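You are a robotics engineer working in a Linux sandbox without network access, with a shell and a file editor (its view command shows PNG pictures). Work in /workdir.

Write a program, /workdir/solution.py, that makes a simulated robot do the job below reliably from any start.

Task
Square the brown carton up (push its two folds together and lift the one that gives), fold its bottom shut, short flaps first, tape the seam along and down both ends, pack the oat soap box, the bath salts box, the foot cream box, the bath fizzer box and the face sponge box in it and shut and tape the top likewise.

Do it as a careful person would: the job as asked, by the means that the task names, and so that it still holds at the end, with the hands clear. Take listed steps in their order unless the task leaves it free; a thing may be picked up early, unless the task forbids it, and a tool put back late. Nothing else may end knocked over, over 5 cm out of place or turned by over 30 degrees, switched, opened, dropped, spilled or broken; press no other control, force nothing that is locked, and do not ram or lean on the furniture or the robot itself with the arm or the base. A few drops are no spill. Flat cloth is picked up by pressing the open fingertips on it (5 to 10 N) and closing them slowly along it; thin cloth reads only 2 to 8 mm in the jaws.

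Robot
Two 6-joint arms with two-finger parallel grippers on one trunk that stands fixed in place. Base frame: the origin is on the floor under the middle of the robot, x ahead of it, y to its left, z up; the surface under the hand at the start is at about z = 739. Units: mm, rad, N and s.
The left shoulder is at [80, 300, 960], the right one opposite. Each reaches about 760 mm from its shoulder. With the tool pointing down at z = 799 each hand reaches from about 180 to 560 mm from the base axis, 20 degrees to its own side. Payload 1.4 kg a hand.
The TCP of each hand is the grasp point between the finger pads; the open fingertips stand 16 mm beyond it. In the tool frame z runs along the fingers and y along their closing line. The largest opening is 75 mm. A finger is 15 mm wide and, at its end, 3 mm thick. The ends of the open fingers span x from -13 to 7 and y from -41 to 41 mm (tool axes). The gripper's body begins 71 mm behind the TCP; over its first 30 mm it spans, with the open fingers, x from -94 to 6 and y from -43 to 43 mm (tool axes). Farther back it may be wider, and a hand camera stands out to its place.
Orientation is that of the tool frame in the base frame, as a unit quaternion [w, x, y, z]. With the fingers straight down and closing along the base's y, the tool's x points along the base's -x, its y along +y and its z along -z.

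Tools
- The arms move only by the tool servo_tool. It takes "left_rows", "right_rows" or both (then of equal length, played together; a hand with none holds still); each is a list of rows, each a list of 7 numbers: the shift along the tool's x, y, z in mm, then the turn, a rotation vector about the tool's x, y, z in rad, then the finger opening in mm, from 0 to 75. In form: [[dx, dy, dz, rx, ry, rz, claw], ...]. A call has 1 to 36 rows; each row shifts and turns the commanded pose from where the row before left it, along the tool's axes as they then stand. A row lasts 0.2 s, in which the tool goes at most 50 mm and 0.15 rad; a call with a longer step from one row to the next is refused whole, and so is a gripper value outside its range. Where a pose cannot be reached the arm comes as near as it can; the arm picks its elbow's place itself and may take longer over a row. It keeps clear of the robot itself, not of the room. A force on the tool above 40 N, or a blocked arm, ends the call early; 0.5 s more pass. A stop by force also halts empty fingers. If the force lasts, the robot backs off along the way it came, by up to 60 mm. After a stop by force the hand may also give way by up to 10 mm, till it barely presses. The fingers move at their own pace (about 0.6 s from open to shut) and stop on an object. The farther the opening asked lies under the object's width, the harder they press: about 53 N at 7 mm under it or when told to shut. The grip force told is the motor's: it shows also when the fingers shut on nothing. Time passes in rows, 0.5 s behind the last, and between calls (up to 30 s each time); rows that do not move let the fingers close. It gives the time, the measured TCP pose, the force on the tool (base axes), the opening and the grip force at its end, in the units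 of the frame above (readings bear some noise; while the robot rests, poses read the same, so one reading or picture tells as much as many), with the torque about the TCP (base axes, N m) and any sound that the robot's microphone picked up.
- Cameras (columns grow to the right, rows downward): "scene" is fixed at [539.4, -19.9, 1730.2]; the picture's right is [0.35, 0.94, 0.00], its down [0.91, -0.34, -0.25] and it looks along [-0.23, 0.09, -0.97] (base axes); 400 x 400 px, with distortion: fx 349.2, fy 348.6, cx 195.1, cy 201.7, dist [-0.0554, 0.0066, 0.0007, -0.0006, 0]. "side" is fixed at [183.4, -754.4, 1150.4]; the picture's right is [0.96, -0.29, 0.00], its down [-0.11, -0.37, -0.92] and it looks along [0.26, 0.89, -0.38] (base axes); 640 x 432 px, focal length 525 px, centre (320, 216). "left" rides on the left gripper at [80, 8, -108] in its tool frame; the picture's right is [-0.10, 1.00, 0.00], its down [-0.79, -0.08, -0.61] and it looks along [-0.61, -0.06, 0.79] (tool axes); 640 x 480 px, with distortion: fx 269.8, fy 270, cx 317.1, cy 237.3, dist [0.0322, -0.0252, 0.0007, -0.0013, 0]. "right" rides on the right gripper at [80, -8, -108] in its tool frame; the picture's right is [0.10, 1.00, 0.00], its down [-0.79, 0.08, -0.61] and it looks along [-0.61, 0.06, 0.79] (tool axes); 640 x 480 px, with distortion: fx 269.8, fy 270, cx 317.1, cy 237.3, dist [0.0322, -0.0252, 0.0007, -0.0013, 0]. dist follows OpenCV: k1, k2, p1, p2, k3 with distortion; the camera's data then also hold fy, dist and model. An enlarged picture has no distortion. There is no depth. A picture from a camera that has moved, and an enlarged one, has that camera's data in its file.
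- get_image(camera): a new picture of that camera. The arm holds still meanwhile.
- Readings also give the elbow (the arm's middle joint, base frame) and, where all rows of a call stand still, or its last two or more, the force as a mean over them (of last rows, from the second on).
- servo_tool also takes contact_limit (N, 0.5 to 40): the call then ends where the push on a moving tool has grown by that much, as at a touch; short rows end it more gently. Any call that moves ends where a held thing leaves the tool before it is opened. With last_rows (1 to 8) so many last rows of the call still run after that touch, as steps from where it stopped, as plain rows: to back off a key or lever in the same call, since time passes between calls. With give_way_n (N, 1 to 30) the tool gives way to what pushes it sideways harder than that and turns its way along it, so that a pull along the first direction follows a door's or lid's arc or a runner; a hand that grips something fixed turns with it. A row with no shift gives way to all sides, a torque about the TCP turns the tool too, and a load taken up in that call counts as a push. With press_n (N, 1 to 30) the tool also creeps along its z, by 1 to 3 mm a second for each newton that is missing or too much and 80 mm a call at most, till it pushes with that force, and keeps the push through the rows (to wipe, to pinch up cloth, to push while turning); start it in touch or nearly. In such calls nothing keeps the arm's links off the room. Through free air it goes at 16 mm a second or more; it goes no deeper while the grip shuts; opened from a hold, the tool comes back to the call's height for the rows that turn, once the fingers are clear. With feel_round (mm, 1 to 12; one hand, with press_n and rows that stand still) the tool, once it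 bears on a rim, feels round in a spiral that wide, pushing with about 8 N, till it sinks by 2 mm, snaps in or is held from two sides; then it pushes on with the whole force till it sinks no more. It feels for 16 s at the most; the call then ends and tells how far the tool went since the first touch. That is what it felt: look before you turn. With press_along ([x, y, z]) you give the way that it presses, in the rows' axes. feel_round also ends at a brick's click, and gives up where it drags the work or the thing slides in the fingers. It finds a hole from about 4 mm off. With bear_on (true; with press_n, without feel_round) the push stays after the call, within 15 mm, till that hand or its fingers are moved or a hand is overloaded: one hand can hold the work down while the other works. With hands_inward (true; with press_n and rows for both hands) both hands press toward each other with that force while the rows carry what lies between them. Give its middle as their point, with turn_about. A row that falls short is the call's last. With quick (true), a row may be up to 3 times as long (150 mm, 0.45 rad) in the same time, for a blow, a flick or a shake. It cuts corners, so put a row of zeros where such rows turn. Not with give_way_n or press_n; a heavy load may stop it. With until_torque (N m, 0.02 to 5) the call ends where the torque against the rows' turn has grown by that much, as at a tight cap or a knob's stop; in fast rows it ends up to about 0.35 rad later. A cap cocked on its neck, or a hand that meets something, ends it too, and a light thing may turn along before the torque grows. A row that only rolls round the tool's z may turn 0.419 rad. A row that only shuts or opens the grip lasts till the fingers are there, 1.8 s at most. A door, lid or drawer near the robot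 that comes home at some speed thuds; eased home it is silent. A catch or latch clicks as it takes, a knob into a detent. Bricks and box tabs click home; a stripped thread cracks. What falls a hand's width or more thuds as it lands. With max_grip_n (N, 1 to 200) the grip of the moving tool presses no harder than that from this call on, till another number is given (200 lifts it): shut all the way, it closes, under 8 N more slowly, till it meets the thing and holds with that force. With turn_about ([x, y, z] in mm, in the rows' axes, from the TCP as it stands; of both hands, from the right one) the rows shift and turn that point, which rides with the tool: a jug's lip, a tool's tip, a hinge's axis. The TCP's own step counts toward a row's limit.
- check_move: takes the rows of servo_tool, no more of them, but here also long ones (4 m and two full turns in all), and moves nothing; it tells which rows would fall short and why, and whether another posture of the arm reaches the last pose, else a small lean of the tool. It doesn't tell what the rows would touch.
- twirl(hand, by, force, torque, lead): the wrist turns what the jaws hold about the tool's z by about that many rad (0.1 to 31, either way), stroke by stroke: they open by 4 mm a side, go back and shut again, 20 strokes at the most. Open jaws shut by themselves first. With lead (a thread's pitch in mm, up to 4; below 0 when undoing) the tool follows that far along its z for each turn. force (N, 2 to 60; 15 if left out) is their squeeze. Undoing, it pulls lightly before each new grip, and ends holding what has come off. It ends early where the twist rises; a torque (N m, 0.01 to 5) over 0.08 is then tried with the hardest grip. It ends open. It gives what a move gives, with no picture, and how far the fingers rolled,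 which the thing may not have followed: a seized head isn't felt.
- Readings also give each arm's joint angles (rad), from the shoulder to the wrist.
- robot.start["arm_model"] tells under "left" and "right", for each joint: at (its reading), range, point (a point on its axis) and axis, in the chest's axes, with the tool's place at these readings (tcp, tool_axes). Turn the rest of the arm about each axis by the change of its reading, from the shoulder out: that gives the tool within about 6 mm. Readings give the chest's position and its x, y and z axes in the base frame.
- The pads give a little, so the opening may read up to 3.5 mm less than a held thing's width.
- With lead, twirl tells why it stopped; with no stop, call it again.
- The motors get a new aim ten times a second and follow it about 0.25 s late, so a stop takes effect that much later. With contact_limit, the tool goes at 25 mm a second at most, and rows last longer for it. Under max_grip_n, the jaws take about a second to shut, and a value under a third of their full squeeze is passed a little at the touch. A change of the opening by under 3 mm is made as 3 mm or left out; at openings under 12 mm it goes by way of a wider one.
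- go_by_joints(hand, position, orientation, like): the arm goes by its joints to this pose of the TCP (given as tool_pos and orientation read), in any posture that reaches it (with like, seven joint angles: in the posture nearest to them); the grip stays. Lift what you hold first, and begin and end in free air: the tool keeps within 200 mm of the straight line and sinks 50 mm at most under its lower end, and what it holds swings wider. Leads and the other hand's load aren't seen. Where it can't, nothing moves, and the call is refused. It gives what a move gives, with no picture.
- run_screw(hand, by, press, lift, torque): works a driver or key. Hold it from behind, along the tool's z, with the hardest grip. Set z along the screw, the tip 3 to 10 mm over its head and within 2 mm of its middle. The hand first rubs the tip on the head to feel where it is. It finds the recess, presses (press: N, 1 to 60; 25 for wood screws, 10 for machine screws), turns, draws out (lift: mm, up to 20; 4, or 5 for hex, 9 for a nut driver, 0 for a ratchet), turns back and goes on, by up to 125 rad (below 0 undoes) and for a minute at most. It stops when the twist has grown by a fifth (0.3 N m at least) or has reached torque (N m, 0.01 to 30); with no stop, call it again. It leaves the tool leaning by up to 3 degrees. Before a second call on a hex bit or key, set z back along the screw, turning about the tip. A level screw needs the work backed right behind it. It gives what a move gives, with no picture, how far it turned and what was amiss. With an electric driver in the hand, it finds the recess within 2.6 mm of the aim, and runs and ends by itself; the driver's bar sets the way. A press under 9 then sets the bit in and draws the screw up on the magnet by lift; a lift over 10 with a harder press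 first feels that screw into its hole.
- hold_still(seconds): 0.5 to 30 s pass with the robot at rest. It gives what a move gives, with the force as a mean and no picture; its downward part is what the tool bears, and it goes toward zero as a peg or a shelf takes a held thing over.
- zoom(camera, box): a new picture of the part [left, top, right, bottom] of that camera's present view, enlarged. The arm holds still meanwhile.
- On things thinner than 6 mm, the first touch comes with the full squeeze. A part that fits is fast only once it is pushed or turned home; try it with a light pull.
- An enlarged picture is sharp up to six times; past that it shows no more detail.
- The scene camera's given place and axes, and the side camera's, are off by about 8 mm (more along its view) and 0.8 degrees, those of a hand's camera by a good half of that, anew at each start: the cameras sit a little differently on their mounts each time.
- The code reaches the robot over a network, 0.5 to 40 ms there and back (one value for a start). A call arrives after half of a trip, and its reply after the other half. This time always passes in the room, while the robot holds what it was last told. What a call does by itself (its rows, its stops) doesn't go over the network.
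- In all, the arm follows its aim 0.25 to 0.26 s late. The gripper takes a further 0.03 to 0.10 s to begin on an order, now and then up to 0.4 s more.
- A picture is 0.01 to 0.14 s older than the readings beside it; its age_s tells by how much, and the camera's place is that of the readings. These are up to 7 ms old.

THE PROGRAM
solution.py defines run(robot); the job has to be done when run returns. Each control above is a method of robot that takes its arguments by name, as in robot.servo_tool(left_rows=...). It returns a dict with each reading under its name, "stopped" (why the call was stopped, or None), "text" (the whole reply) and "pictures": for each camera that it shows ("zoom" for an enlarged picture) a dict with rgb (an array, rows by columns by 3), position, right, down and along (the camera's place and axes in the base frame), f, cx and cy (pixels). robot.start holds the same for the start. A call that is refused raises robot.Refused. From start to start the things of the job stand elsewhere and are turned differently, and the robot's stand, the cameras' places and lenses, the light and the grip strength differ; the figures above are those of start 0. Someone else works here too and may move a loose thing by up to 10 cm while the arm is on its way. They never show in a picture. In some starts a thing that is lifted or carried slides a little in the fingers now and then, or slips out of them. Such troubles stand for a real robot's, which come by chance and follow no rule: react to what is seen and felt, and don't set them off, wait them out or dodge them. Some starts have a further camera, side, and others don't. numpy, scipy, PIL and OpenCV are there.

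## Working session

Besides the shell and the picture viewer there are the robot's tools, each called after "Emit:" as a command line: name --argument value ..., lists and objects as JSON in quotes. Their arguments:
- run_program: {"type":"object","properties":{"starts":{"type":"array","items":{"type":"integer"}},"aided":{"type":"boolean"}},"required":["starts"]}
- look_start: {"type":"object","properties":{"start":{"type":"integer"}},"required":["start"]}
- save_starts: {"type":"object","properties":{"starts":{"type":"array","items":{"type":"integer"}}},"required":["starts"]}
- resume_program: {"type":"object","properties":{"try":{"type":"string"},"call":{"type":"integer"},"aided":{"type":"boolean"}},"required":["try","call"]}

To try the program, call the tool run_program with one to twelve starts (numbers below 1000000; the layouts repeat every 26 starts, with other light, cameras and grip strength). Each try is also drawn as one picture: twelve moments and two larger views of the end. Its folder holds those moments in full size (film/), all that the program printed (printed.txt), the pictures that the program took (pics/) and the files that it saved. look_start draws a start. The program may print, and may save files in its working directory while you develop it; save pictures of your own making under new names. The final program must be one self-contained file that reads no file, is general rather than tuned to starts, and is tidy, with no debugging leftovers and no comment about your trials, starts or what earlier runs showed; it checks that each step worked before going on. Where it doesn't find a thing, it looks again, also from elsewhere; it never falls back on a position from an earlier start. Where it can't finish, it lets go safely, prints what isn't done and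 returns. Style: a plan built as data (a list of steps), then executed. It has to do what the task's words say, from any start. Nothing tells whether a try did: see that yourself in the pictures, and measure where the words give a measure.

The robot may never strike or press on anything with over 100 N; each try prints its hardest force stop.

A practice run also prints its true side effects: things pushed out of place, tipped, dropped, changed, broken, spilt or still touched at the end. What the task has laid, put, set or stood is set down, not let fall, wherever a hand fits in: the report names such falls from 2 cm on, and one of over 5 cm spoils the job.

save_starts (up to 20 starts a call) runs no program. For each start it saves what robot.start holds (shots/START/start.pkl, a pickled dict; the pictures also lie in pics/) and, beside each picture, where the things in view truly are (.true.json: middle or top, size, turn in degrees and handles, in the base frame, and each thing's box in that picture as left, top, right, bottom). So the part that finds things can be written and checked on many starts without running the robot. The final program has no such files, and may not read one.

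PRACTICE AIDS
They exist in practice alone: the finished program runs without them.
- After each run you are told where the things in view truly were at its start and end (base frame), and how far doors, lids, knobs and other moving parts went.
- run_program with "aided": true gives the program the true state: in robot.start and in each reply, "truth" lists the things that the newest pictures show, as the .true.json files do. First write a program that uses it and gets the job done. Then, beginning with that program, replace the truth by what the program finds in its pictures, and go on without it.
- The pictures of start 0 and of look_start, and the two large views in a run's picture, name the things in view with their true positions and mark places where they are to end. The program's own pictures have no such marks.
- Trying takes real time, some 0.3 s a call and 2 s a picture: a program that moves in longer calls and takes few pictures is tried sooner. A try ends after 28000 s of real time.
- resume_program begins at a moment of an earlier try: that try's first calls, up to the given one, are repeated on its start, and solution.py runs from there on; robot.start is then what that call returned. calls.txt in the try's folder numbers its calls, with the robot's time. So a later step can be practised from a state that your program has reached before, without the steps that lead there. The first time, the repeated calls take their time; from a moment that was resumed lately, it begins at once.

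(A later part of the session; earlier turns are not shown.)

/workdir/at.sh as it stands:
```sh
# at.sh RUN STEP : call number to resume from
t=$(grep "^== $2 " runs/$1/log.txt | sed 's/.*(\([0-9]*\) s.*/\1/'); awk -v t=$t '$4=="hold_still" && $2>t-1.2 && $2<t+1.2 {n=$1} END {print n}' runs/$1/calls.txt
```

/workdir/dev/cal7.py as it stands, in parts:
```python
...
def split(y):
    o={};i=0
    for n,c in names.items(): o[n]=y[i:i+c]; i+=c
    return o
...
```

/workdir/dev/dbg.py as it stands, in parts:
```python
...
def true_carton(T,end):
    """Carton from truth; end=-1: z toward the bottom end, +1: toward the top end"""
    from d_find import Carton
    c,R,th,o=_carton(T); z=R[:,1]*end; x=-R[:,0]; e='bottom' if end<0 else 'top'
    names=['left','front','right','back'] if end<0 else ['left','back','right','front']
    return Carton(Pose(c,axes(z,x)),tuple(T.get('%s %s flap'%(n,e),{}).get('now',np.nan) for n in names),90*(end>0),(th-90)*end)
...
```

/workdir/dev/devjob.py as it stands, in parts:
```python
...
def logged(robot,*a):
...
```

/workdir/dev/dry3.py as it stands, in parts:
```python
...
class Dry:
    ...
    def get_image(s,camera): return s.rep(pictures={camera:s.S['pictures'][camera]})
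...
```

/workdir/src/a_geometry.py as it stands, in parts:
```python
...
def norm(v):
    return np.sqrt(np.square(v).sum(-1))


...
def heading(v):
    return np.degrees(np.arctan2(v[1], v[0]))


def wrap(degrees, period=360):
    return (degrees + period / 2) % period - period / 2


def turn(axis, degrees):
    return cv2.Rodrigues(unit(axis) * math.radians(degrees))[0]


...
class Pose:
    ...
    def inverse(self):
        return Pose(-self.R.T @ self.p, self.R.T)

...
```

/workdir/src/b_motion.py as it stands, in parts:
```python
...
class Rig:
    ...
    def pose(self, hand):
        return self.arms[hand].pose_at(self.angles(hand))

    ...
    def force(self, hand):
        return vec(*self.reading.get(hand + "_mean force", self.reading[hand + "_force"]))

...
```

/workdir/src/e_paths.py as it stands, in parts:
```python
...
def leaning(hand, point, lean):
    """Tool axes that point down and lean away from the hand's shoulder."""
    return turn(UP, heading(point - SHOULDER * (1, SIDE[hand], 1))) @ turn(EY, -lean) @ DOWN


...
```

```bash
cd /workdir && cat > dev/slstat.py <<'E'
import sys,re,glob; sys.path[:0]=['/workdir/src']
from g_job import *
def nt(h,p,normal,roll,lean,tilt):
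    R=turn(np.cross(UP,normal)+1e-9,tilt)@leaning(h,p,lean)@turn(UP,roll); return (R.T@-normal)
rows=[]
for f in sorted(sum((glob.glob('/workdir/runs/%s_start*/log.txt'%r) for r in sys.argv[1:]),[])):
    L=open(f).read().splitlines(); c=None; st=0; nroll=0
    for i,l in enumerate(L):
        if l.startswith('=='): st=int(l.split()[1])
        m=re.match(r'   saw carton (-?\d+),(-?\d+) az(-?\d+)',l)
        if m: c=list(map(float,m.groups()))
        def after(i):
            slip=False
            for k in L[i+1:i+12]:
                slip|='slipped' in k
                m=re.match(r'   saw carton (-?\d+),(-?\d+) az(-?\d+)',k)
                if m: return slip,vec(*map(float,m.groups()))
            return slip,ZERO
        m=re.match(r'  slide \S+ \((-?\d+),(-?\d+)/(-?\d+) (.*)\(\((-?\d+) (\d+) (\d+)\) \((-?\d+) (\d+) (\d+)\)\)',l)
        if m and st>3:
            g=vec(*map(float,m.groups()[:3])); V=[vec(*map(float,x.split())) for x in re.findall(r'\[(.*?)\]',m[4])]
            out=V[1] if len(V)>1 else (np.sign(V[0][0])*EX if abs(V[0][0])>100 else np.sign(V[0][1])*EY)
            n=turn(UP,c[2])@np.abs(out); mid=turn(UP,(c[2]+g[2])/2)@np.abs(out); n=n*np.sign(mid[1]); ng=turn(UP,wrap(g[2]-c[2]))@n
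            o=list(map(int,m.groups()[4:])); slip,a=after(i); r=117 if out[0] else 82
            N=[nt(h,vec(*cc[:2],800)+s*r*nn,s*nn,*oo) for (h,s),oo in zip(SIDE.items(),(o[:3],o[3:])) for cc,nn in((c,n),(g,ng))]
            d=(g-c)*(1,1,0); rows.append(('slide',f.split('/')[-2],st,o,[(N[0]+N[1])/2,(N[2]+N[3])/2],slip,'tang %d err %d %d'%(norm(d-n*(d@n)),norm((a-g)[:2]),wrap(a[2]-g[2]))))
        m=re.match(r'  turning the carton over \S+ \((\d+) (\d+) (\d+)\)',l); m2=i+1<len(L) and re.match(r'  turning the carton over \S+ \((\d+) (\d+) (\d+)\)',L[i+1])
        if m and m2:
            o=list(map(int,m.groups()+m2.groups())); n=turn(UP,c[2])@EX; n*=np.sign(n[1]); slip,a=after(i); nroll+=1
            rows.append(('roll',f.split('/')[-2],nroll,o,[nt(h,vec(*c[:2],800)+s*117*n,s*n,*oo) for (h,s),oo in zip(SIDE.items(),(o[:3],o[3:]))],slip,'at %d,%d/%d went %d turned %d'%(*c,norm((a-c)[:2]),wrap(a[2]-c[2]))))
for r in sorted(rows,key=lambda r:(r[0],r[2] if r[0]=='roll' else 0,max(n[0] for n in r[4]))):
    print(r[0][0],r[1][1:3]+'/'+r[1][9:],r[2],*['%d,%d,%d'%tuple((10*n).round()) for n in r[4]],r[6],'SLIP'*r[5])
E
python3 dev/slstat.py 088 089 091 > /tmp/sl.txt; grep -c ^s /tmp/sl.txt; grep ^s /tmp/sl.txt | awk '{e=$9; if (e>9 || $10>5 || $10<-5 || NR>105) print NR,$0}'; grep ^r /tmp/sl.txt
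```

```text
374
8 s 91/27 5 -2,-7,6 -1,7,6 tang 0 err 2 177 
14 s 89/0 4 -3,-6,8 -1,7,7 tang 1 err 1 -9 
18 s 89/19 4 -5,0,8 -1,8,6 tang 0 err 7 18 
23 s 91/21 16 0,-8,6 -3,5,8 tang 60 err 10 -5 
39 s 91/19 7 -4,-5,8 1,8,5 tang 22 err 10 -4 
43 s 91/23 5 1,-6,7 0,6,6 tang 6 err 13 -177 
44 s 91/2 8 1,-8,5 -3,5,8 tang 44 err 12 5 
45 s 88/11 8 1,-6,7 -2,7,6 tang 104 err 10 2 
48 s 91/2 4 -4,-4,8 2,9,5 tang 0 err 10 6 
49 s 91/2 4 -4,-4,8 2,9,5 tang 14 err 13 7 
52 s 91/32 5 2,-9,5 -4,5,8 tang 19 err 11 6 
53 s 91/32 5 2,-9,5 -4,5,8 tang 4 err 12 5 
54 s 91/32 5 2,-9,5 -4,5,8 tang 1 err 10 5 
55 s 91/32 5 2,-9,5 -4,5,8 tang 13 err 12 5 
64 s 91/2 4 -4,-4,8 3,7,6 tang 0 err 8 6 
70 s 91/2 4 -5,-4,8 3,7,6 tang 28 err 16 10 
71 s 88/10 15 3,-7,6 -4,5,8 tang 15 err 12 4 
73 s 91/30 5 -3,-4,8 4,6,6 tang 12 err 2 176 
74 s 88/20 4 -5,-4,8 4,7,6 tang 7 err 2 6 
78 s 91/2 16 4,-6,6 4,4,8 tang 36 err 10 -7 
80 s 91/32 5 4,-7,6 -4,5,8 tang 4 err 11 3 
81 s 91/32 5 4,-7,6 -4,5,8 tang 18 err 12 4 
82 s 89/7 5 3,-6,6 4,6,6 tang 10 err 4 -180 
85 s 89/0 16 -4,-4,8 4,7,6 tang 22 err 2 178 
89 s 88/19 4 4,-4,8 4,5,7 tang 20 err 22 34 
93 s 88/3 4 -4,-5,8 5,7,5 tang 0 err 33 18 
102 s 91/23 6 5,-7,5 -5,4,8 tang 17 err 12 7 
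103 s 88/19 4 5,-4,8 3,7,7 tang 34 err 19 28 
105 s 88/19 4 4,-4,8 5,7,5 tang 17 err 24 28 
106 s 89/0 8 4,-7,6 5,5,6 tang 75 err 5 -1 
107 s 88/19 4 4,-4,8 5,7,5 tang 27 err 36 30 
108 s 91/30 17 5,-7,5 -6,-1,8 tang 7 err 11 -7 
109 s 91/23 6 5,-7,5 -5,4,8 tang 17 err 9 5 
110 s 91/23 6 5,-7,5 -5,4,8 tang 2 err 10 7 
111 s 88/19 5 5,-7,5 -5,3,8 tang 60 err 5 3 
112 s 91/34 7 -2,-6,8 5,7,5 tang 144 err 6 0 
113 s 91/23 5 5,-7,5 -5,4,8 tang 21 err 9 5 
114 s 91/23 6 5,-7,5 -5,4,8 tang 17 err 13 9 
115 s 89/23 6 5,-7,5 -5,4,8 tang 3 err 6 4 
116 s 89/19 4 5,-4,8 1,8,5 tang 0 err 5 22 
117 s 91/21 16 -4,-3,8 5,6,5 tang 45 err 12 -3 
118 s 91/23 5 5,-7,5 -5,4,8 tang 5 err 8 4 
119 s 91/23 6 5,-7,5 -5,4,8 tang 0 err 8 6 
120 s 91/23 5 5,-7,5 -5,4,8 tang 2 err 9 7 
121 s 89/23 6 5,-7,5 -5,4,8 tang 20 err 7 4 
122 s 89/20 16 -4,-5,8 5,7,5 tang 29 err 23 -10 
123 s 91/23 6 5,-7,5 -5,4,8 tang 14 err 11 8 
124 s 91/2 8 5,-7,5 3,7,6 tang 26 err 2 1 
125 s 91/23 6 5,-7,5 -5,4,8 tang 5 err 10 6 
126 s 91/23 17 5,-7,5 -5,4,8 tang 3 err 5 1 
127 s 88/10 6 5,-7,5 -5,3,8 tang 0 err 2 0 
128 s 91/23 6 5,-7,5 -5,4,8 tang 21 err 9 5 
129 s 91/23 6 5,-7,5 -5,3,8 tang 20 err 11 6 
130 s 89/23 6 5,-7,5 -5,3,8 tang 18 err 9 6 
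131 s 89/19 4 5,-4,8 1,8,6 tang 0 err 2 21 
132 s 89/19 5 5,-7,5 -5,3,8 tang 62 err 4 3 
133 s 91/30 17 -5,-4,8 5,7,5 tang 0 err 17 -8 
134 s 91/2 8 -2,-7,6 5,7,5 tang 105 err 3 1 
135 s 89/17 4 5,-7,5 -4,4,8 tang 14 err 6 2 
136 s 89/17 5 5,-7,5 -5,3,8 tang 27 err 5 4 
137 s 91/2 8 -5,-2,8 5,7,5 tang 18 err 4 -3 
138 s 88/10 17 5,-7,5 -5,3,8 tang 0 err 1 -3 
139 s 91/21 5 -5,-3,8 5,7,5 tang 22 err 4 0 
140 s 89/19 7 -3,-6,8 5,7,5 tang 154 err 4 -1 
141 s 91/38 4 5,-7,5 0,8,6 tang 0 err 1 6 
142 s 89/19 4 5,-4,8 -1,8,6 tang 1 err 3 19 
143 s 91/27 5 -3,-2,9 5,7,5 tang 8 err 7 -3 
144 s 91/32 5 5,-7,5 -4,5,8 tang 5 err 12 5 
145 s 89/0 8 0,-8,6 5,7,5 tang 0 err 1 3 
146 s 89/0 15 -6,-2,8 5,7,5 tang 0 err 10 -6 
147 s 91/23 17 5,-7,5 -5,3,8 tang 9 err 10 7 
148 s 88/3 4 -5,-3,8 5,7,5 tang 12 err 34 16 
149 s 89/21 5 -5,-3,8 5,7,5 tang 22 err 5 -1 
150 s 89/0 15 -6,-1,8 6,7,5 tang 5 err 6 -3 
151 s 88/10 16 6,-7,5 -5,3,8 tang 12 err 2 -4 
152 s 91/2 16 -5,-4,8 6,7,5 tang 7 err 17 -7 
153 s 89/23 5 2,-6,7 6,1,6 tang 59 err 5 -1 
154 s 89/0 15 -6,-2,8 6,7,5 tang 0 err 8 -4 
155 s 88/20 4 -5,-3,8 6,7,5 tang 4 err 9 7 
156 s 91/35 6 6,-7,4 -4,4,8 tang 26 err 7 4 
157 s 91/30 15 -5,-1,8 6,7,4 tang 4 err 7 -4 
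158 s 91/38 4 6,-7,4 -1,8,6 tang 23 err 3 4 
159 s 91/34 5 6,-7,4 -5,2,8 tang 54 err 1 1 
160 s 89/2 7 -4,-5,8 6,7,4 tang 153 err 14 -6 
161 s 91/19 5 6,-7,4 -5,2,8 tang 84 err 6 4 
162 s 89/19 4 6,-3,7 0,6,8 tang 10 err 10 19 
163 s 89/23 5 6,-7,4 -5,2,8 tang 24 err 4 3 
164 s 88/25 16 -2,-5,6 6,1,5 tang 44 err 36 -6 
165 s 88/10 5 6,-7,4 -5,2,8 tang 60 err 2 1 
166 s 91/2 15 -5,-2,8 6,5,6 tang 7 err 7 -7 
167 s 88/11 5 -5,-3,8 6,6,6 tang 21 err 2 1 
168 s 89/20 15 -5,-2,8 6,5,6 tang 48 err 15 -2 
169 s 89/17 5 6,-7,4 -5,2,8 tang 0 err 5 4 
170 s 91/2 5 -5,-2,8 6,7,4 tang 17 err 1 1 
171 s 89/20 8 6,-5,5 5,5,6 tang 104 err 17 1 
172 s 89/14 15 -5,-1,8 6,5,5 tang 4 err 7 -9 
173 s 91/27 16 -3,-5,8 6,0,7 tang 39 err 26 -7 
174 s 89/14 8 -5,-1,8 6,5,5 tang 11 err 3 -3 
175 s 88/9 4 -5,-3,8 6,6,5 tang 10 err 1 3 
176 s 89/20 5 -5,-2,8 6,7,4 tang 0 err 4 1 
177 s 88/3 4 0,-8,6 6,7,4 tang 11 err 4 8 
178 s 88/6 7 2,-8,5 6,5,6 tang 66 err 2 0 
179 s 91/38 7 -3,-3,9 6,-2,7 tang 89 err 106 8 
180 s 91/38 7 -3,-4,9 6,-2,7 tang 120 err 125 6 SLIP
181 s 88/14 4 0,-8,6 6,6,5 tang 12 err 4 1 
182 s 91/23 16 -4,-4,8 6,7,3 tang 3 err 3 -1 
183 s 91/30 16 -6,1,8 7,-6,4 tang 8 err 5 1 
184 s 91/30 17 -5,-3,8 7,5,5 tang 51 err 10 -2 
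185 s 88/19 4 3,-7,6 7,6,5 tang 4 err 1 14 
186 s 91/30 16 -6,0,8 7,-6,4 tang 15 err 3 0 
187 s 89/19 4 4,-7,6 7,6,5 tang 16 err 3 1 
188 s 88/10 4 7,-5,5 -5,3,8 tang 7 err 6 8 
189 s 88/6 8 -5,0,8 7,-6,5 tang 6 err 3 0 
190 s 91/23 16 -5,-4,8 7,7,3 tang 3 err 9 -4 
191 s 91/30 16 -6,0,8 7,-6,4 tang 7 err 6 0 
192 s 88/3 4 -6,-2,8 7,6,4 tang 0 err 27 14 
193 s 91/35 5 -5,-2,8 7,6,4 tang 9 err 6 0 
194 s 88/25 16 -6,-1,8 7,6,4 tang 23 err 1 -1 
195 s 89/14 16 7,-6,5 3,7,6 tang 71 err 2 -1 
196 s 91/30 16 -6,0,8 7,-6,4 tang 19 err 2 0 
197 s 88/6 7 -5,-2,8 7,-5,5 tang 18 err 2 0 
198 s 91/32 4 7,-6,5 2,7,6 tang 44 err 3 0 
199 s 88/6 7 -2,-7,6 7,4,5 tang 27 err 3 1 
200 s 91/32 5 7,-6,5 2,7,6 tang 0 err 2 0 
201 s 91/17 7 -4,-4,8 7,6,5 tang 21 err 5 -3 
202 s 91/30 16 -6,0,8 7,-5,5 tang 61 err 6 -2 
203 s 91/23 7 -4,-4,8 7,6,4 tang 21 err 3 -1 
204 s 89/17 7 -4,-4,8 7,6,4 tang 22 err 6 -2 
205 s 91/2 15 -6,0,8 7,-5,5 tang 7 err 8 -6 
206 s 89/17 16 7,5,5 -5,2,8 tang 41 err 15 -9 
207 s 91/35 7 7,-6,4 3,7,6 tang 8 err 3 1 
208 s 89/14 15 -6,0,8 7,-5,5 tang 0 err 5 -5 
209 s 89/14 15 -6,0,8 7,-5,5 tang 6 err 6 -7 
210 s 91/2 8 -6,0,8 7,-5,5 tang 5 err 2 1 
211 s 89/19 5 3,-7,6 7,6,4 tang 0 err 1 1 
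212 s 89/14 15 -6,0,8 7,5,5 tang 0 err 9 -5 
213 s 88/25 7 -5,-2,8 7,-5,5 tang 23 err 3 0 
214 s 91/35 5 7,-6,4 3,7,6 tang 16 err 3 0 
215 s 91/21 7 7,-6,4 2,7,6 tang 59 err 4 0 
216 s 88/19 4 2,-7,6 7,6,4 tang 25 err 1 0 
217 s 88/14 5 7,-6,4 2,7,5 tang 23 err 2 -1 
218 s 89/14 15 -6,0,8 7,5,5 tang 18 err 10 -6 
219 s 91/39 7 7,-6,4 -5,3,8 tang 42 err 2 2 
220 s 91/21 7 -4,-4,8 7,-1,6 tang 18 err 20 -1 
221 s 91/19 16 -4,-4,8 7,6,4 tang 15 err 6 -5 
222 s 89/19 7 7,-6,4 -5,3,8 tang 28 err 6 1 
223 s 89/20 15 7,-6,4 3,7,6 tang 3 err 2 -1 
224 s 89/5 5 -4,-4,8 7,6,4 tang 9 err 8 0 
225 s 91/19 5 4,-4,8 7,-2,6 tang 67 err 51 -2 
226 s 88/25 7 7,-6,4 2,7,6 tang 23 err 2 -1 
227 s 91/39 5 7,-6,4 -5,3,8 tang 13 err 5 4 
228 s 91/30 7 7,3,6 -4,-8,4 tang 16 err 33 179 
229 s 89/7 16 -2,-5,8 7,2,6 tang 67 err 18 -6 
230 s 91/23 5 2,-7,6 7,6,4 tang 20 err 1 0 
231 s 88/19 5 2,-7,6 7,6,4 tang 3 err 1 0 
232 s 91/19 7 7,-6,4 -5,3,8 tang 28 err 4 0 
233 s 89/14 5 7,-6,4 0,8,6 tang 63 err 2 1 
234 s 91/17 16 -4,-4,8 7,6,4 tang 5 err 8 -5 
235 s 89/0 16 7,-6,4 -5,3,8 tang 11 err 6 4 
236 s 91/2 7 7,-6,4 -5,3,8 tang 13 err 6 5 
237 s 89/7 17 7,-6,4 -5,3,8 tang 12 err 14 6 
238 s 91/23 16 -4,-4,8 7,6,4 tang 4 err 12 -6 
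239 s 89/2 7 7,-6,4 -5,3,8 tang 14 err 5 4 
240 s 88/25 5 7,-6,4 -5,3,8 tang 13 err 6 2 
241 s 89/7 17 7,-6,4 -5,3,8 tang 11 err 12 6 
242 s 89/7 17 7,-6,4 -5,3,8 tang 6 err 8 5 
243 s 91/30 5 7,-6,4 1,7,6 tang 2 err 2 0 
244 s 91/19 17 7,6,3 -5,2,8 tang 17 err 6 -4 
245 s 89/7 17 7,-6,4 -5,3,8 tang 12 err 10 5 
246 s 89/5 7 7,-6,4 -5,3,8 tang 20 err 7 3 
247 s 88/23 4 7,-6,3 -6,1,8 tang 3 err 29 17 
248 s 91/30 8 7,-6,4 2,7,6 tang 29 err 1 0 
249 s 91/21 5 7,-6,4 1,7,6 tang 32 err 1 1 
250 s 89/23 5 3,-7,6 7,6,4 tang 3 err 0 0 
251 s 91/34 16 7,-6,4 -5,3,8 tang 22 err 5 -3 
252 s 91/30 8 -5,-2,8 7,6,4 tang 63 err 4 -2 
253 s 89/14 16 7,-6,4 -5,3,8 tang 14 err 5 1 
254 s 91/2 5 7,-6,4 -5,2,8 tang 16 err 5 3 
255 s 89/5 5 7,-6,4 -5,3,8 tang 5 err 3 2 
256 s 91/23 16 -5,-4,8 7,6,4 tang 3 err 3 -1 
257 s 89/17 17 7,-6,4 -5,3,8 tang 0 err 1 -3 
258 s 89/7 17 7,-6,4 -5,3,8 tang 12 err 11 7 
259 s 89/5 17 7,-6,4 -5,3,8 tang 22 err 4 -2 
260 s 89/7 16 -5,-4,8 7,6,4 tang 14 err 13 -6 
261 s 91/38 5 7,-6,4 -5,2,8 tang 90 err 1 3 
262 s 89/17 5 -1,-7,6 7,1,5 tang 2 err 5 0 
263 s 88/3 8 7,-6,4 2,7,6 tang 45 err 1 1 
264 s 91/38 7 7,-6,4 -4,-6,6 tang 60 err 2 -3 
265 s 88/25 16 7,-6,4 1,8,6 tang 8 err 8 -3 
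266 s 88/6 5 7,-6,4 -5,-6,6 tang 1 err 1 -1 
267 s 89/2 5 7,-6,4 -5,2,8 tang 16 err 4 3 
268 s 89/21 5 7,-6,4 1,7,6 tang 7 err 2 0 
269 s 88/25 16 7,-6,4 1,8,6 tang 26 err 9 -5 
270 s 89/17 16 7,-6,4 -5,3,8 tang 11 err 5 -3 
271 s 89/20 16 7,-6,4 -5,3,8 tang 0 err 8 -5 
272 s 91/34 16 -5,-3,8 7,6,4 tang 0 err 15 -6 
273 s 88/10 5 5,-3,7 7,1,5 tang 29 err 36 3 
274 s 91/17 17 7,-6,4 -5,3,8 tang 5 err 3 2 
275 s 88/10 16 6,-4,6 7,0,5 tang 12 err 9 -5 
276 s 88/20 5 7,-6,4 1,8,6 tang 21 err 2 1 
277 s 88/11 5 7,-6,4 -5,-6,6 tang 15 err 4 1 
278 s 89/7 7 -3,-5,8 7,2,5 tang 32 err 52 0 
279 s 89/17 5 2,-8,6 7,6,4 tang 2 err 1 0 
280 s 89/0 5 7,-6,4 -5,2,8 tang 16 err 5 3 
281 s 91/39 16 -5,-3,8 7,6,4 tang 7 err 14 -6 
282 s 89/7 16 7,-6,4 -5,2,8 tang 32 err 5 2 
283 s 88/14 5 7,-5,4 1,8,6 tang 36 err 4 -1 
284 s 88/3 5 7,-6,4 1,8,6 tang 0 err 2 0 
285 s 88/3 4 8,-6,4 -4,-6,6 tang 8 err 3 3 
286 s 89/5 16 8,-6,4 -5,2,8 tang 11 err 5 -4 
287 s 91/19 16 -5,-3,8 8,6,4 tang 1 err 8 -3 
288 s 88/11 7 8,-5,4 0,7,6 tang 46 err 0 -1 
289 s 91/17 5 8,-6,4 -5,2,8 tang 24 err 6 4 
290 s 91/17 16 8,-6,3 -5,3,8 tang 6 err 2 -4 
291 s 91/38 7 -4,-4,8 8,-1,6 tang 124 err 125 7 SLIP
292 s 91/39 16 8,-5,3 -5,2,8 tang 15 err 8 -4 
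293 s 89/0 8 8,-5,3 0,8,6 tang 49 err 2 -2 
294 s 89/14 16 -3,-5,7 8,0,5 tang 18 err 19 -6 
295 s 91/2 8 -3,-6,8 8,-2,6 tang 97 err 107 24 SLIP
296 s 91/38 7 -5,-3,8 8,-1,6 tang 97 err 112 17 SLIP
297 s 88/11 16 -4,-3,8 8,-4,5 tang 25 err 18 -4 
298 s 91/30 7 8,2,6 3,7,6 tang 11 err 3 -1 
299 s 91/39 5 -5,-2,8 8,5,3 tang 0 err 2 1 
300 s 91/2 17 8,-5,3 -5,2,8 tang 8 err 2 0 
301 s 91/19 16 -5,-3,8 8,5,3 tang 7 err 5 -3 
302 s 91/39 16 -5,-3,8 8,5,3 tang 5 err 7 -2 
303 s 91/19 17 -5,-3,8 8,5,3 tang 13 err 6 -3 
304 s 91/19 17 -5,-3,8 8,5,3 tang 6 err 9 -5 
305 s 91/19 17 -5,-3,8 8,5,3 tang 13 err 10 -5 
306 s 91/19 16 -5,-3,8 8,5,3 tang 10 err 8 -4 
307 s 88/3 16 -3,-4,8 8,0,5 tang 56 err 29 -4 
308 s 91/19 17 -5,-3,8 8,5,3 tang 21 err 13 -6 
309 s 91/19 17 -5,-3,8 8,5,3 tang 6 err 10 -5 
310 s 89/5 16 -2,-5,8 8,0,5 tang 24 err 20 -3 
311 s 88/14 5 -5,-2,8 8,5,3 tang 24 err 5 -2 
312 s 91/27 7 8,3,5 -5,3,8 tang 38 err 6 2 
313 s 89/20 16 -6,-1,8 8,-5,3 tang 29 err 15 -8 
314 s 91/21 16 -6,-1,8 8,-5,3 tang 6 err 7 -2 
315 s 89/7 7 8,3,5 1,7,6 tang 48 err 1 0 
316 s 88/3 7 -5,-2,8 8,-5,4 tang 33 err 2 1 
317 s 88/10 16 8,5,4 -5,1,8 tang 22 err 13 -6 
318 s 91/39 7 2,-7,6 8,-3,5 tang 18 err 4 2 
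319 s 91/2 16 -5,-2,8 8,5,3 tang 3 err 11 -4 
320 s 88/25 5 -5,-2,8 8,5,3 tang 12 err 1 0 
321 s 91/35 7 -5,-2,8 8,-5,3 tang 58 err 3 -1 
322 s 89/14 16 -6,-1,8 8,-5,3 tang 47 err 8 3 
323 s 89/20 7 -5,-2,8 8,-5,4 tang 166 err 2 0 
324 s 89/2 8 8,-1,6 2,8,5 tang 94 err 560 -93 
325 s 89/5 5 -5,-2,8 8,5,3 tang 11 err 5 0 
326 s 91/34 7 -5,-3,8 8,-3,5 tang 32 err 41 7 SLIP
327 s 89/20 16 -5,-3,8 8,-4,4 tang 48 err 21 -8 
328 s 91/27 16 8,5,4 -3,-7,6 tang 54 err 0 1 
329 s 91/34 7 8,3,5 -5,3,8 tang 28 err 14 4 
330 s 91/17 16 8,5,4 -5,2,8 tang 25 err 16 -9 
331 s 89/19 7 2,-7,6 8,-3,5 tang 28 err 5 2 
332 s 91/23 17 8,5,4 -5,2,8 tang 1 err 8 4 
333 s 89/20 16 -5,-3,8 8,-4,4 tang 57 err 63 -26 SLIP
334 s 88/10 7 8,5,4 -2,-7,6 tang 16 err 4 -1 
335 s 89/7 16 -5,-2,8 8,-5,4 tang 62 err 9 -3 
336 s 89/14 7 -5,-1,8 8,-5,4 tang 67 err 2 -2 
337 s 89/5 16 8,4,4 -5,1,8 tang 26 err 14 -9 
338 s 91/2 7 -5,-2,8 8,-4,4 tang 23 err 1 0 
339 s 91/30 17 -5,-2,8 8,-5,4 tang 23 err 2 0 
340 s 91/19 7 -5,-3,8 8,-3,5 tang 22 err 20 0 
341 s 89/21 7 8,4,4 0,7,6 tang 62 err 3 -3 
342 s 91/34 16 8,4,4 -5,2,8 tang 15 err 15 -6 
343 s 91/23 7 8,4,4 -5,2,8 tang 28 err 3 2 
344 s 89/5 7 -5,-3,8 8,-4,4 tang 22 err 11 1 
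345 s 89/17 7 8,4,4 -5,2,8 tang 31 err 5 2 
346 s 89/2 7 -5,-2,8 8,-4,4 tang 35 err 2 0 
347 s 91/17 7 8,4,4 -5,2,8 tang 19 err 2 1 
348 s 89/0 7 8,4,5 1,7,6 tang 50 err 3 -1 
349 s 88/10 7 8,3,5 -5,3,8 tang 21 err 2 3 
350 s 91/2 7 -5,-3,8 8,-4,4 tang 8 err 4 0 
351 s 89/7 16 -5,-3,8 8,-4,4 tang 11 err 15 -5 
352 s 88/20 7 8,4,4 0,8,6 tang 34 err 6 4 
353 s 89/0 16 8,0,5 4,6,6 tang 18 err 12 7 
354 s 91/17 5 -4,-4,8 8,-4,3 tang 8 err 6 2 
355 s 88/25 7 -2,-7,6 8,0,5 tang 114 err 4 0 
356 s 89/14 8 8,0,5 5,5,6 tang 44 err 2 1 
357 s 89/14 7 -4,-4,8 8,2,5 tang 90 err 98 5 SLIP
358 s 88/3 8 9,1,4 -2,6,7 tang 106 err 7 1 
359 s 89/17 16 4,-6,6 9,-1,4 tang 15 err 9 -4 
360 s 89/21 7 -4,-5,8 9,1,5 tang 135 err 149 15 SLIP
361 s 89/21 7 -4,-5,8 9,1,5 tang 165 err 351 -87 SLIP
362 s 89/21 7 -4,-4,8 9,0,5 tang 129 err 142 19 SLIP
363 s 89/21 7 -4,-4,8 9,0,5 tang 128 err 140 23 SLIP
364 s 89/14 7 -5,-4,8 9,0,5 tang 85 err 97 15 SLIP
365 s 88/6 8 9,0,5 6,5,6 tang 104 err 7 -2 
366 s 89/0 7 -5,-3,8 9,0,4 tang 80 err 97 19 SLIP
367 s 89/17 7 -1,-8,6 9,-1,5 tang 97 err 7 1 
368 s 88/20 7 -5,-3,8 9,-1,4 tang 60 err 88 12 SLIP
369 s 88/25 8 9,0,5 -2,7,7 tang 214 err 4 -3 
370 s 88/6 8 -5,0,8 9,-3,3 tang 14 err 12 -3 
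371 s 89/20 8 -6,-1,8 9,-3,3 tang 9 err 8 0 
372 s 88/10 7 -4,-5,8 9,-1,4 tang 14 err 8 -1 
373 s 89/5 7 -3,-6,8 9,-2,3 tang 134 err 3 1 
374 s 88/10 7 -4,-5,8 9,-2,3 tang 126 err 11 -1 
r 89/14 1 -3,-4,9 -1,9,5 at 329,-148/87 went 81 turned -4 SLIP
r 91/21 1 -3,-4,9 -1,9,5 at 333,-154/87 went 123 turned -15 SLIP
r 91/39 1 0,-6,8 0,7,7 at 414,45/92 went 198 turned -1 
r 89/7 1 0,-6,8 -3,6,8 at 372,9/85 went 199 turned 1 
r 91/38 1 -3,-4,9 1,9,5 at 348,-172/90 went 388 turned -90 SLIP
r 91/30 1 -3,-5,8 2,8,5 at 396,-27/99 went 200 turned -1 
r 91/27 1 -3,-7,7 2,5,8 at 396,-58/91 went 197 turned -3 
r 89/0 1 -5,-4,8 3,9,4 at 365,-165/98 went 194 turned -4 
r 91/17 1 -2,-7,7 3,8,5 at 453,75/108 went 203 turned 1 
r 91/23 1 -3,-7,7 3,8,4 at 454,68/108 went 185 turned -2 
r 91/19 1 -2,-4,9 3,7,7 at 417,11/102 went 128 turned -13 SLIP
r 89/20 1 -5,-3,8 4,8,4 at 334,-215/95 went 200 turned -1 
r 89/17 1 -3,-7,7 5,7,5 at 468,54/107 went 199 turned 1 
r 91/34 1 -4,-5,8 5,7,5 at 426,-25/105 went 198 turned 1 
r 89/19 1 -4,-4,8 6,7,4 at 434,3/111 went 199 turned 1 
r 88/10 1 -4,-5,8 6,7,4 at 499,70/116 went 127 turned 1 
r 88/6 1 3,-7,7 7,5,6 at 411,-168/67 went 125 turned 0 
r 89/5 1 -4,-4,8 7,6,5 at 460,-40/110 went 201 turned 1 
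r 88/11 1 -3,-6,7 7,0,7 at 358,-123/88 went 67 turned 12 SLIP
r 88/25 1 -5,-4,8 7,6,4 at 422,-101/108 went 203 turned 1 
r 91/2 1 -5,-4,8 7,6,4 at 438,-105/108 went 55 turned 23 SLIP
r 89/2 1 -5,-4,8 7,6,4 at 437,-110/108 went 162 turned -3 
r 88/3 1 -5,-3,8 7,6,4 at 415,-144/106 went 98 turned -4 
r 91/35 1 -3,-4,9 8,5,3 at 427,-250/99 went 214 turned -14 SLIP
r 88/20 1 -3,-4,9 9,1,5 at 371,-107/95 went 27 turned 5 SLIP
r 91/30 2 -3,-6,8 -2,6,8 at 348,-24/91 went 120 turned 3 
r 91/21 2 -2,-7,6 -2,8,5 at 398,-141/80 went 126 turned 0 
r 89/7 2 -1,-8,6 -2,6,8 at 425,-9/86 went 124 turned 0 
r 89/14 2 -3,-7,7 0,7,7 at 382,-140/86 went 117 turned -3 
r 91/27 2 -2,-4,9 1,9,5 at 443,-112/92 went 127 turned -2 
r 91/34 2 -2,-8,6 1,8,6 at 473,30/98 went 149 turned 1 
r 89/0 2 -2,-4,9 1,9,5 at 397,-151/89 went 131 turned -5 
r 91/39 2 -2,-5,9 1,8,5 at 465,-10/96 went 124 turned -4 
r 91/19 2 -3,-6,8 2,8,5 at 471,30/102 went 127 turned 0 
r 88/3 2 0,-6,8 2,8,5 at 486,-111/87 went 132 turned -1 
r 91/17 2 1,-8,5 2,8,6 at 572,121/98 went 124 turned 2 
r 89/17 2 1,-8,6 2,8,5 at 559,129/101 went 130 turned 0 
r 88/11 2 -4,-5,8 2,7,7 at 403,-136/93 went 129 turned -2 
r 89/20 2 -1,-7,7 3,7,7 at 421,-200/83 went 123 turned 1 
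r 88/25 2 3,-7,7 -2,8,6 at 498,-36/81 went 129 turned 1 
r 89/19 2 -3,-6,8 4,7,6 at 469,43/107 went 126 turned -2 
r 89/2 2 -1,-5,8 5,6,7 at 454,-78/95 went 6 turned -4 SLIP
r 91/35 2 -1,-6,8 5,7,5 at 481,-221/88 went 142 turned 0 
r 89/5 2 -3,-7,7 6,7,4 at 528,-25/104 went 127 turned -1 
r 91/2 2 -5,-4,8 7,6,4 at 486,-87/111 went 129 turned 1 
r 89/2 3 1,-5,9 4,6,7 at 459,-74/91 went 34 turned 0 SLIP
r 91/35 3 -1,-7,7 5,7,5 at 490,-203/87 went 141 turned 0 
r 89/2 4 0,-8,7 1,8,6 at 456,-69/87 went 121 turned 0 
r 91/35 4 -1,-7,7 4,7,5 at 485,-205/86 went 137 turned 1 
r 89/2 5 0,-8,6 1,8,6 at 503,-68/87 went 148 turned -2 
```

```bash
cd /workdir && cat dev/dbg.py; sh at.sh 091_start38 7; sed -n '351,382p' runs/091_start38/calls.txt | awk '{printf "%s:%s ",$1,substr($4,1,5)}'
```

```text
import sys,os,glob,pickle,time,copy; sys.path[:0]=['/workdir/src','/workdir/dev','/workdir']
from c_vision import *
from lib import carton as _carton
np.set_printoptions(precision=1,suppress=True,linewidth=170)
DRY=bool(os.environ.get('DRY'))
import b_motion as _b
_new=_b.Load.__new__
_b.Load.__new__=lambda c,*a,**k:_new(c,*(a if len(a)!=4 else (('tape gun','handle')*(a[1]>3),Pose(),*a)),**k)
_b.Arm.push,_b.Arm.astray=ZERO,False
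def records(f):
    out=[]
    with open(f,'rb') as h:
        while True:
            try: out.append(pickle.load(h))
            except (EOFError,pickle.UnpicklingError): return out
class Spy:
    """wraps the robot: keeps truth, reports odd texts, saves state for resuming"""
    def __init__(s,robot):
        s._r=robot; s.Refused=robot.Refused; s.T={}; s.keep=None; s.step=0; s.start=robot.start; s.n=0
        if 'left_tool_pos' not in s.start: s.start=robot.hold_still(seconds=.5)
        s._note(s.start); s.last=s.start
    def __reduce__(s): return (int,())
    def _note(s,r):
        if r.get('truth'): s.T={**s.T,**{t['name'].replace('brown carton ',''):t for t in r['truth']}}
    @staticmethod
    def key(r): return (r['clock'],*r['left_tool_pos'],*r['right_tool_pos'])
    def saved(s):
        if DRY: return s._r.saved
        key=s.key(s.start)
        if key[0]<1: return None
        for f in sorted(glob.glob('/workdir/runs/*/state3.pkl'))[::-1]:
            K=[(k,b) for k,b,T in records(f) if -.45<=key[0]-k[0]<35 and np.abs(np.array(k[1:])-key[1:]).max()<2.0]
            if K:
                s.step=min((abs(int(t)-key[0]),int(k)) for k,t in re.findall(r'== (\d+) .*\((\d+) s',open(f.replace('state3.pkl','log.txt')).read()))[1]
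                return pickle.loads(K[-1][1])
        print('no saved state')
    def save(s,now=False):
        if now and s.keep and not DRY:
            with open('state3.pkl','ab') as f: pickle.dump((s.key(s.last),pickle.dumps(s.keep()),s.T),f)
    def __getattr__(s,n):
        f=getattr(s._r,n)
        def g(**k):
            s.n+=1
            r=f(**k)
            if 'left_tool_pos' in r: s.last=r
            if n=='servo_tool':
                s.T={}
                for l in r['text'].split('\n'):
                    if l and not l.startswith(('left_','right_','clock','chest','heard: rip')) and 'joints allow' not in l and 'stops so far' not in l: print('  >>',l[:250])
            s._note(r); return r
        return g
def true_carton(T,end):
    """Carton from truth; end=-1: z toward the bottom end, +1: toward the top end"""
    from d_find import Carton
    c,R,th,o=_carton(T); z=R[:,1]*end; x=-R[:,0]; e='bottom' if end<0 else 'top'
    names=['left','front','right','back'] if end<0 else ['left','back','right','front']
    return Carton(Pose(c,axes(z,x)),tuple(T.get('%s %s flap'%(n,e),{}).get('now',np.nan) for n in names),90*(end>0),(th-90)*end)
def st(rig,n='',hands=SIDE):
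    if DRY: return
    T=rig.robot.T; o=[n]
    for h in hands: o.append('%s e%s F%s w%.0f'%(h[0].upper(),np.round(rig.pose(h)@rig.arms[h].load.contact-rig.arms[h].aim.pose@rig.arms[h].load.contact).astype(int),np.round(rig.force(h)).astype(int),rig.width(h)))
    try:
        c,R,th,_=_carton(T); o.append('c%s az%d w%d th%.1f'%(np.round(c).astype(int),heading(-R[:,0]),np.degrees(np.arcsin(np.clip(R[2,1],-1,1))),th))
    except Exception: pass
    o.append(' '.join('%s%d'%(''.join(x[0] for x in k.replace('back','kack').split()[:2]),round(T[k]['now'])) for k in sorted(T,key=lambda k:k.split()[::-1]) if 'flap' in k and abs(T[k]['now'])>1))
    print(*o,flush=True)
def snap(rig,n,hands=SIDE,at=None,span=450):
    T={}
    if at is not None and 'side' in rig.cams:
        v=View('side',rig.cams['side'],None); h=min(215,span/2*v.focal[0]/norm(at-v.pose.p)); u,w=np.clip(v.pixels(at),h,v.size-h)
        rig.robot.zoom(camera='side',box=[int(u-h),int(w-h),int(u+h),int(w+h)]); T=rig.robot.T
    rig.robot.get_image(camera='scene'); st(rig,n,hands)
351
351:hold_ 352:servo 353:servo 354:servo 355:servo 356:servo 357:servo 358:servo 359:servo 360:servo 361:servo 362:servo 363:servo 364:servo 365:servo 366:servo 367:zoom 368:get_i 369:get_i 370:servo 371:servo 372:servo 373:servo 374:servo 375:servo 376:servo 377:servo 378:servo 379:servo 380:zoom 381:get_i 382:zoom 
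```

```bash
cd /workdir && cat > dev/leadspy.py <<'E'
import sys; sys.path.insert(0,'/workdir/dev')
from devjob import *
import inspect
_move=Rig.move
def move(s,paths,*a,**k):
    _move(s,paths,*a,**k)
    if inspect.stack()[1].function=='lead' and move.on():
        r=s.robot; r.get_image(camera='scene')
        if 'side' in s.cams: r.get_image(camera='side')
        try:
            c=true_carton(r.T,1).pose
            print('   *',c.p.round(),'az%d tilt%d'%(heading(c.R[:,0]),np.degrees(np.arccos(c.R[2,2]))),*['%s F%s'%((c.inverse()@(s.pose(h)@TIP)).round(),s.force(h).round()) for h in SIDE])
        except Exception as e: print('   * ?')
move.on=lambda:True
Rig.move=move
E
cat > solution.py <<'E'
import sys; sys.path.insert(0,'/workdir/dev')
from leadspy import *
def run(robot): logged(robot,0,-1,1)
E
```

```text
(no output)
```

Emit:
resume_program --try "091_start38" --call 351 --aided true

```text
start 38: the program ran to its end; ended at 891 s after 70 calls; force stops 0; side effects: parcel left is still touched; picture: runs/092_start38/film.png
truly, at the start (base frame, mm): brown carton middle [422.0, -18.0, 740.0], turned -105.0 degrees; oat soap box middle [442.0, 204.0, 762.0], turned 86.0 degrees; brown carton inside top [379.0, -6.0, 817.0], turned -105.0 degrees; bath salts box middle [352.0, 209.0, 765.0], turned 91.0 degrees; foot cream box middle [400.0, 304.0, 762.0], turned 0.0 degrees; bath fizzer box middle [449.0, 383.0, 766.0], turned -6.0 degrees; face sponge box middle [359.0, 384.0, 761.0], turned 3.0 degrees; brown carton front bottom flap middle [336.0, 5.0, 740.0], turned to 0.0 degrees (shut 90.0, open 0.0); brown carton back bottom flap middle [298.0, -140.0, 749.0], turned to 0.0 degrees (shut 90.0, open 0.0); brown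 carton left bottom flap middle [349.0, 38.0, 747.0], turned to 0.0 degrees (shut 90.0, open 0.0); brown carton right bottom flap middle [292.0, -175.0, 743.0], turned to -0.0 degrees (shut 90.0, open 0.0); gift tray middle [400.0, 290.0, 745.0], turned -2.0 degrees; brown carton back wall middle [383.0, -163.0, 749.0], turned to 178.0 degrees (shut 90.0, open 0.0); brown carton left wall middle [431.0, 16.0, 747.0], turned to 2.0 degrees (shut 90.0, open 0.0); brown carton right wall middle [374.0, -197.0, 743.0], turned to 2.0 degrees (shut 90.0, open 0.0); brown carton front top flap middle [508.0, -41.0, 740.0], turned to 0.0 degrees (shut 90.0, open 0.0)
truly, at the end (base frame, mm): brown carton middle [370.0, -140.0, 865.0], turned -75.0 degrees; oat soap box middle [444.0, 215.0, 762.0], turned 91.0 degrees; brown carton inside top [444.0, -120.0, 910.0], turned -75.0 degrees; bath salts box middle [355.0, 218.0, 765.0], turned 96.0 degrees; foot cream box middle [400.0, 305.0, 762.0], turned 0.0 degrees; bath fizzer box middle [449.0, 384.0, 766.0], turned -6.0 degrees; face sponge box middle [359.0, 384.0, 761.0], turned 3.0 degrees; brown carton left wall middle [414.0, -12.0, 865.0], turned to 89.8 degrees (shut 90.0, open 0.0); brown carton left bottom flap middle [424.0, -49.0, 912.0], turned to 90.0 degrees (shut 90.0, open 0.0); brown carton right wall middle [474.0, -228.0, 865.0], turned to 89.8 degrees (shut 90.0, open 0.0); brown carton right bottom flap middle [464.0, -191.0, 912.0], turned to 90.0 degrees (shut 90.0, open 0.0); brown carton left top flap middle [414.0, -12.0, 780.0], turned to 0.0 degrees (shut 90.0, open 0.0); brown carton front bottom flap middle [407.0, -130.0, 916.0], turned to 90.2 degrees (shut 90.0, open 0.0); brown carton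 right top flap middle [474.0, -228.0, 780.0], turned to 0.0 degrees (shut 90.0, open 0.0); brown carton front top flap middle [370.0, -140.0, 776.0], turned to 1.0 degrees (shut 90.0, open 0.0); brown carton back bottom flap middle [481.0, -110.0, 916.0], turned to 90.3 degrees (shut 90.0, open 0.0)
truly, parts that move: brown carton front bottom flap turns from 90 (shut) to 0 (open) degrees: 0 at the start, -3.8 to 90.3 on the way, 90.2 at the end; brown carton back bottom flap turns from 90 (shut) to 0 (open) degrees: 0 at the start, -3 to 90.3 on the way, 90.3 at the end; brown carton left bottom flap turns from 90 (shut) to 0 (open) degrees: 0 at the start, 0 to 143.9 on the way, 90 at the end; brown carton right bottom flap turns from 90 (shut) to 0 (open) degrees: -0 at the start, -0 to 143.2 on the way, 90 at the end; brown carton back wall turns from 90 (shut) to 0 (open) degrees: 178 at the start, 45 to 178 on the way, 90.2 at the end; brown carton left wall turns from 90 (shut) to 0 (open) degrees: 2 at the start, 2 to 97.1 on the way, 89.8 at the end; brown carton right wall turns from 90 (shut) to 0 (open) degrees: 2 at the start, 2 to 135 on the way, 89.8 at the end; brown carton front top flap turns from 90 (shut) to 0 (open) degrees: 0 at the start, 0 to 1.5 on the way, 1 at the end
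[7] the fingertips have slipped
[7] STOPPED
last step 7
```

```bash
cd /workdir && cat runs/092*/log.txt | cut -c1-150; ls runs/092*/pics | grep png | tr '\n' ' '
```

```text
== 7 turn the carton over (816 s, #1)
  station -0.21 (352 -71.5 94.8 222) 
  slide 0.19 (411,-91/118 [ 0. 82. 10.] ((0 55 55) (-75 10 30))) 
   * [ 471. -112.  865.] az142 tilt179 [ 1. 96.  7.] F[0. 0. 0.] [  -2. -101.    8.] F[-0. -0.  0.]
   * [ 471. -112.  865.] az142 tilt179 [ 1. 90.  8.] F[1. 0. 0.] [  1. -94.  11.] F[ 0. -1. -0.]
   * [ 472. -113.  865.] az143 tilt179 [ 1. 81.  7.] F[1. 2. 1.] [  0. -83.   5.] F[-2. -2.  1.]
   * [ 474. -111.  867.] az142 tilt178 [ 2. 78.  7.] F[3. 5. 1.] [ -1. -79.   5.] F[-4. -4.  1.]
   * [ 460. -108.  866.] az136 tilt179 [ 2. 79.  7.] F[ 3.  3. -0.] [ -2. -79.   5.] F[ 1. -3. -2.]
   * [ 446. -103.  865.] az132 tilt179 [ 1. 79.  7.] F[ 6.  3. -0.] [ -3. -79.   4.] F[-2. -3.  0.]
   * [435. -98. 865.] az127 tilt179 [ 1. 79.  8.] F[ 3.  3. -0.] [ -3. -78.   4.] F[-4. -3. -2.]
   * [421. -95. 865.] az121 tilt179 [ 2. 80.  8.] F[3. 3. 1.] [ -4. -78.   4.] F[-2. -2. -0.]
   * [410. -90. 865.] az116 tilt179 [ 1. 80.  8.] F[ 3.  3. -0.] [ -6. -77.   3.] F[-4. -2. -0.]
   * [410. -90. 865.] az116 tilt179 [ 1. 80.  8.] F[2. 2. 1.] [ -6. -77.   3.] F[-4. -2. -1.]
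  lags  (0,-2/2,7 0,-2/5,6 1,0/0,1 1,1/-4,-2 1,2/-3,-1 3,2/-1,-1 2,0/-3,-2 3,1/-1,-2 2,1/-2,-1 2,1/-2,-1) 
   saw carton 409,-91 az116 sk-0.2 f-1,-2,0,0 q62 | err 0,-1,0 a-0.5 sk-0.2 f0,-99,-99,1
  station -0.18 (349 -141 92.1 126) 
  slide 0.30 (349,-140/92 [117.   0.  10.] ((0 10 45) (75 25 45))) 
   * [409. -90. 865.] az116 tilt179 [128.  -2.   9.] F[-0.  0.  0.] [-135.   -8.    9.] F[-1.  1.  1.]
   * [409. -90. 865.] az116 tilt179 [123.  -1.  11.] F[-0. -0.  0.] [-125.   -6.   14.] F[0. 0. 0.]
   * [410. -90. 865.] az116 tilt180 [116.  -1.   8.] F[-1.  3. -0.] [-117.   -5.   11.] F[ 0. -2.  0.]
   * [411. -90. 865.] az115 tilt179 [115.  -2.   6.] F[-3.  5. -0.] [-116.   -1.   10.] F[ 3. -4. -1.]
   * [418. -92. 865.] az110 tilt179 [115. -21.   4.] F[-2.  4. -1.] [-116.  -19.   13.] F[ 3. -5. -1.]
   * [425. -95. 865.] az107 tilt179 [115. -40.   6.] F[-2.  6.  0.] [-116.  -36.   12.] F[ 2. -5.  0.]
   * [ 435. -101.  865.] az102 tilt179 [114. -59.   6.] F[-1.  5.  0.] [-117.  -54.    9.] F[ 2. -5.  1.]
   * [ 444. -120.  865.] az105 tilt179 [116. -61.  -8.] F[ 0. -0.  1.] [-88. -91.   4.] F[ 2. -1. -2.]
turn the carton over: the fingertips have slipped
  tips [ 83.8 -20.2 -59. ] [-111.4  -86.3  -47.6] [630, 441, 202, 192, 146]
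#65 L e[  7 -17  18] F[0 0 1] w0 R e[-15   6   7] F[ 2 -1 -2] w0 c[ 444 -120  865] az106 w-89 th89.8 kb90 fb90 lb90 rb90
STOPPED
401_scene.png 402_side.png 404_scene.png 405_side.png 407_scene.png 408_side.png 410_scene.png 411_side.png 413_scene.png 414_side.png 416_scene.png 417_side.png 419_scene.png 420_side.png 422_scene.png 423_side.png 425_scene.png 426_side.png 428_scene.png 429_side.png 433_zoom.png 434_left.png 435_right.png 439_scene.png 440_side.png 442_scene.png 443_side.png 445_scene.png 446_side.png 448_scene.png 449_side.png 451_scene.png 452_side.png 454_scene.png 455_side.png 457_scene.png 458_side.png 460_scene.png 461_side.png 462_zoom.png 463_scene.png 464_zoom.png 465_left.png 466_right.png 
```

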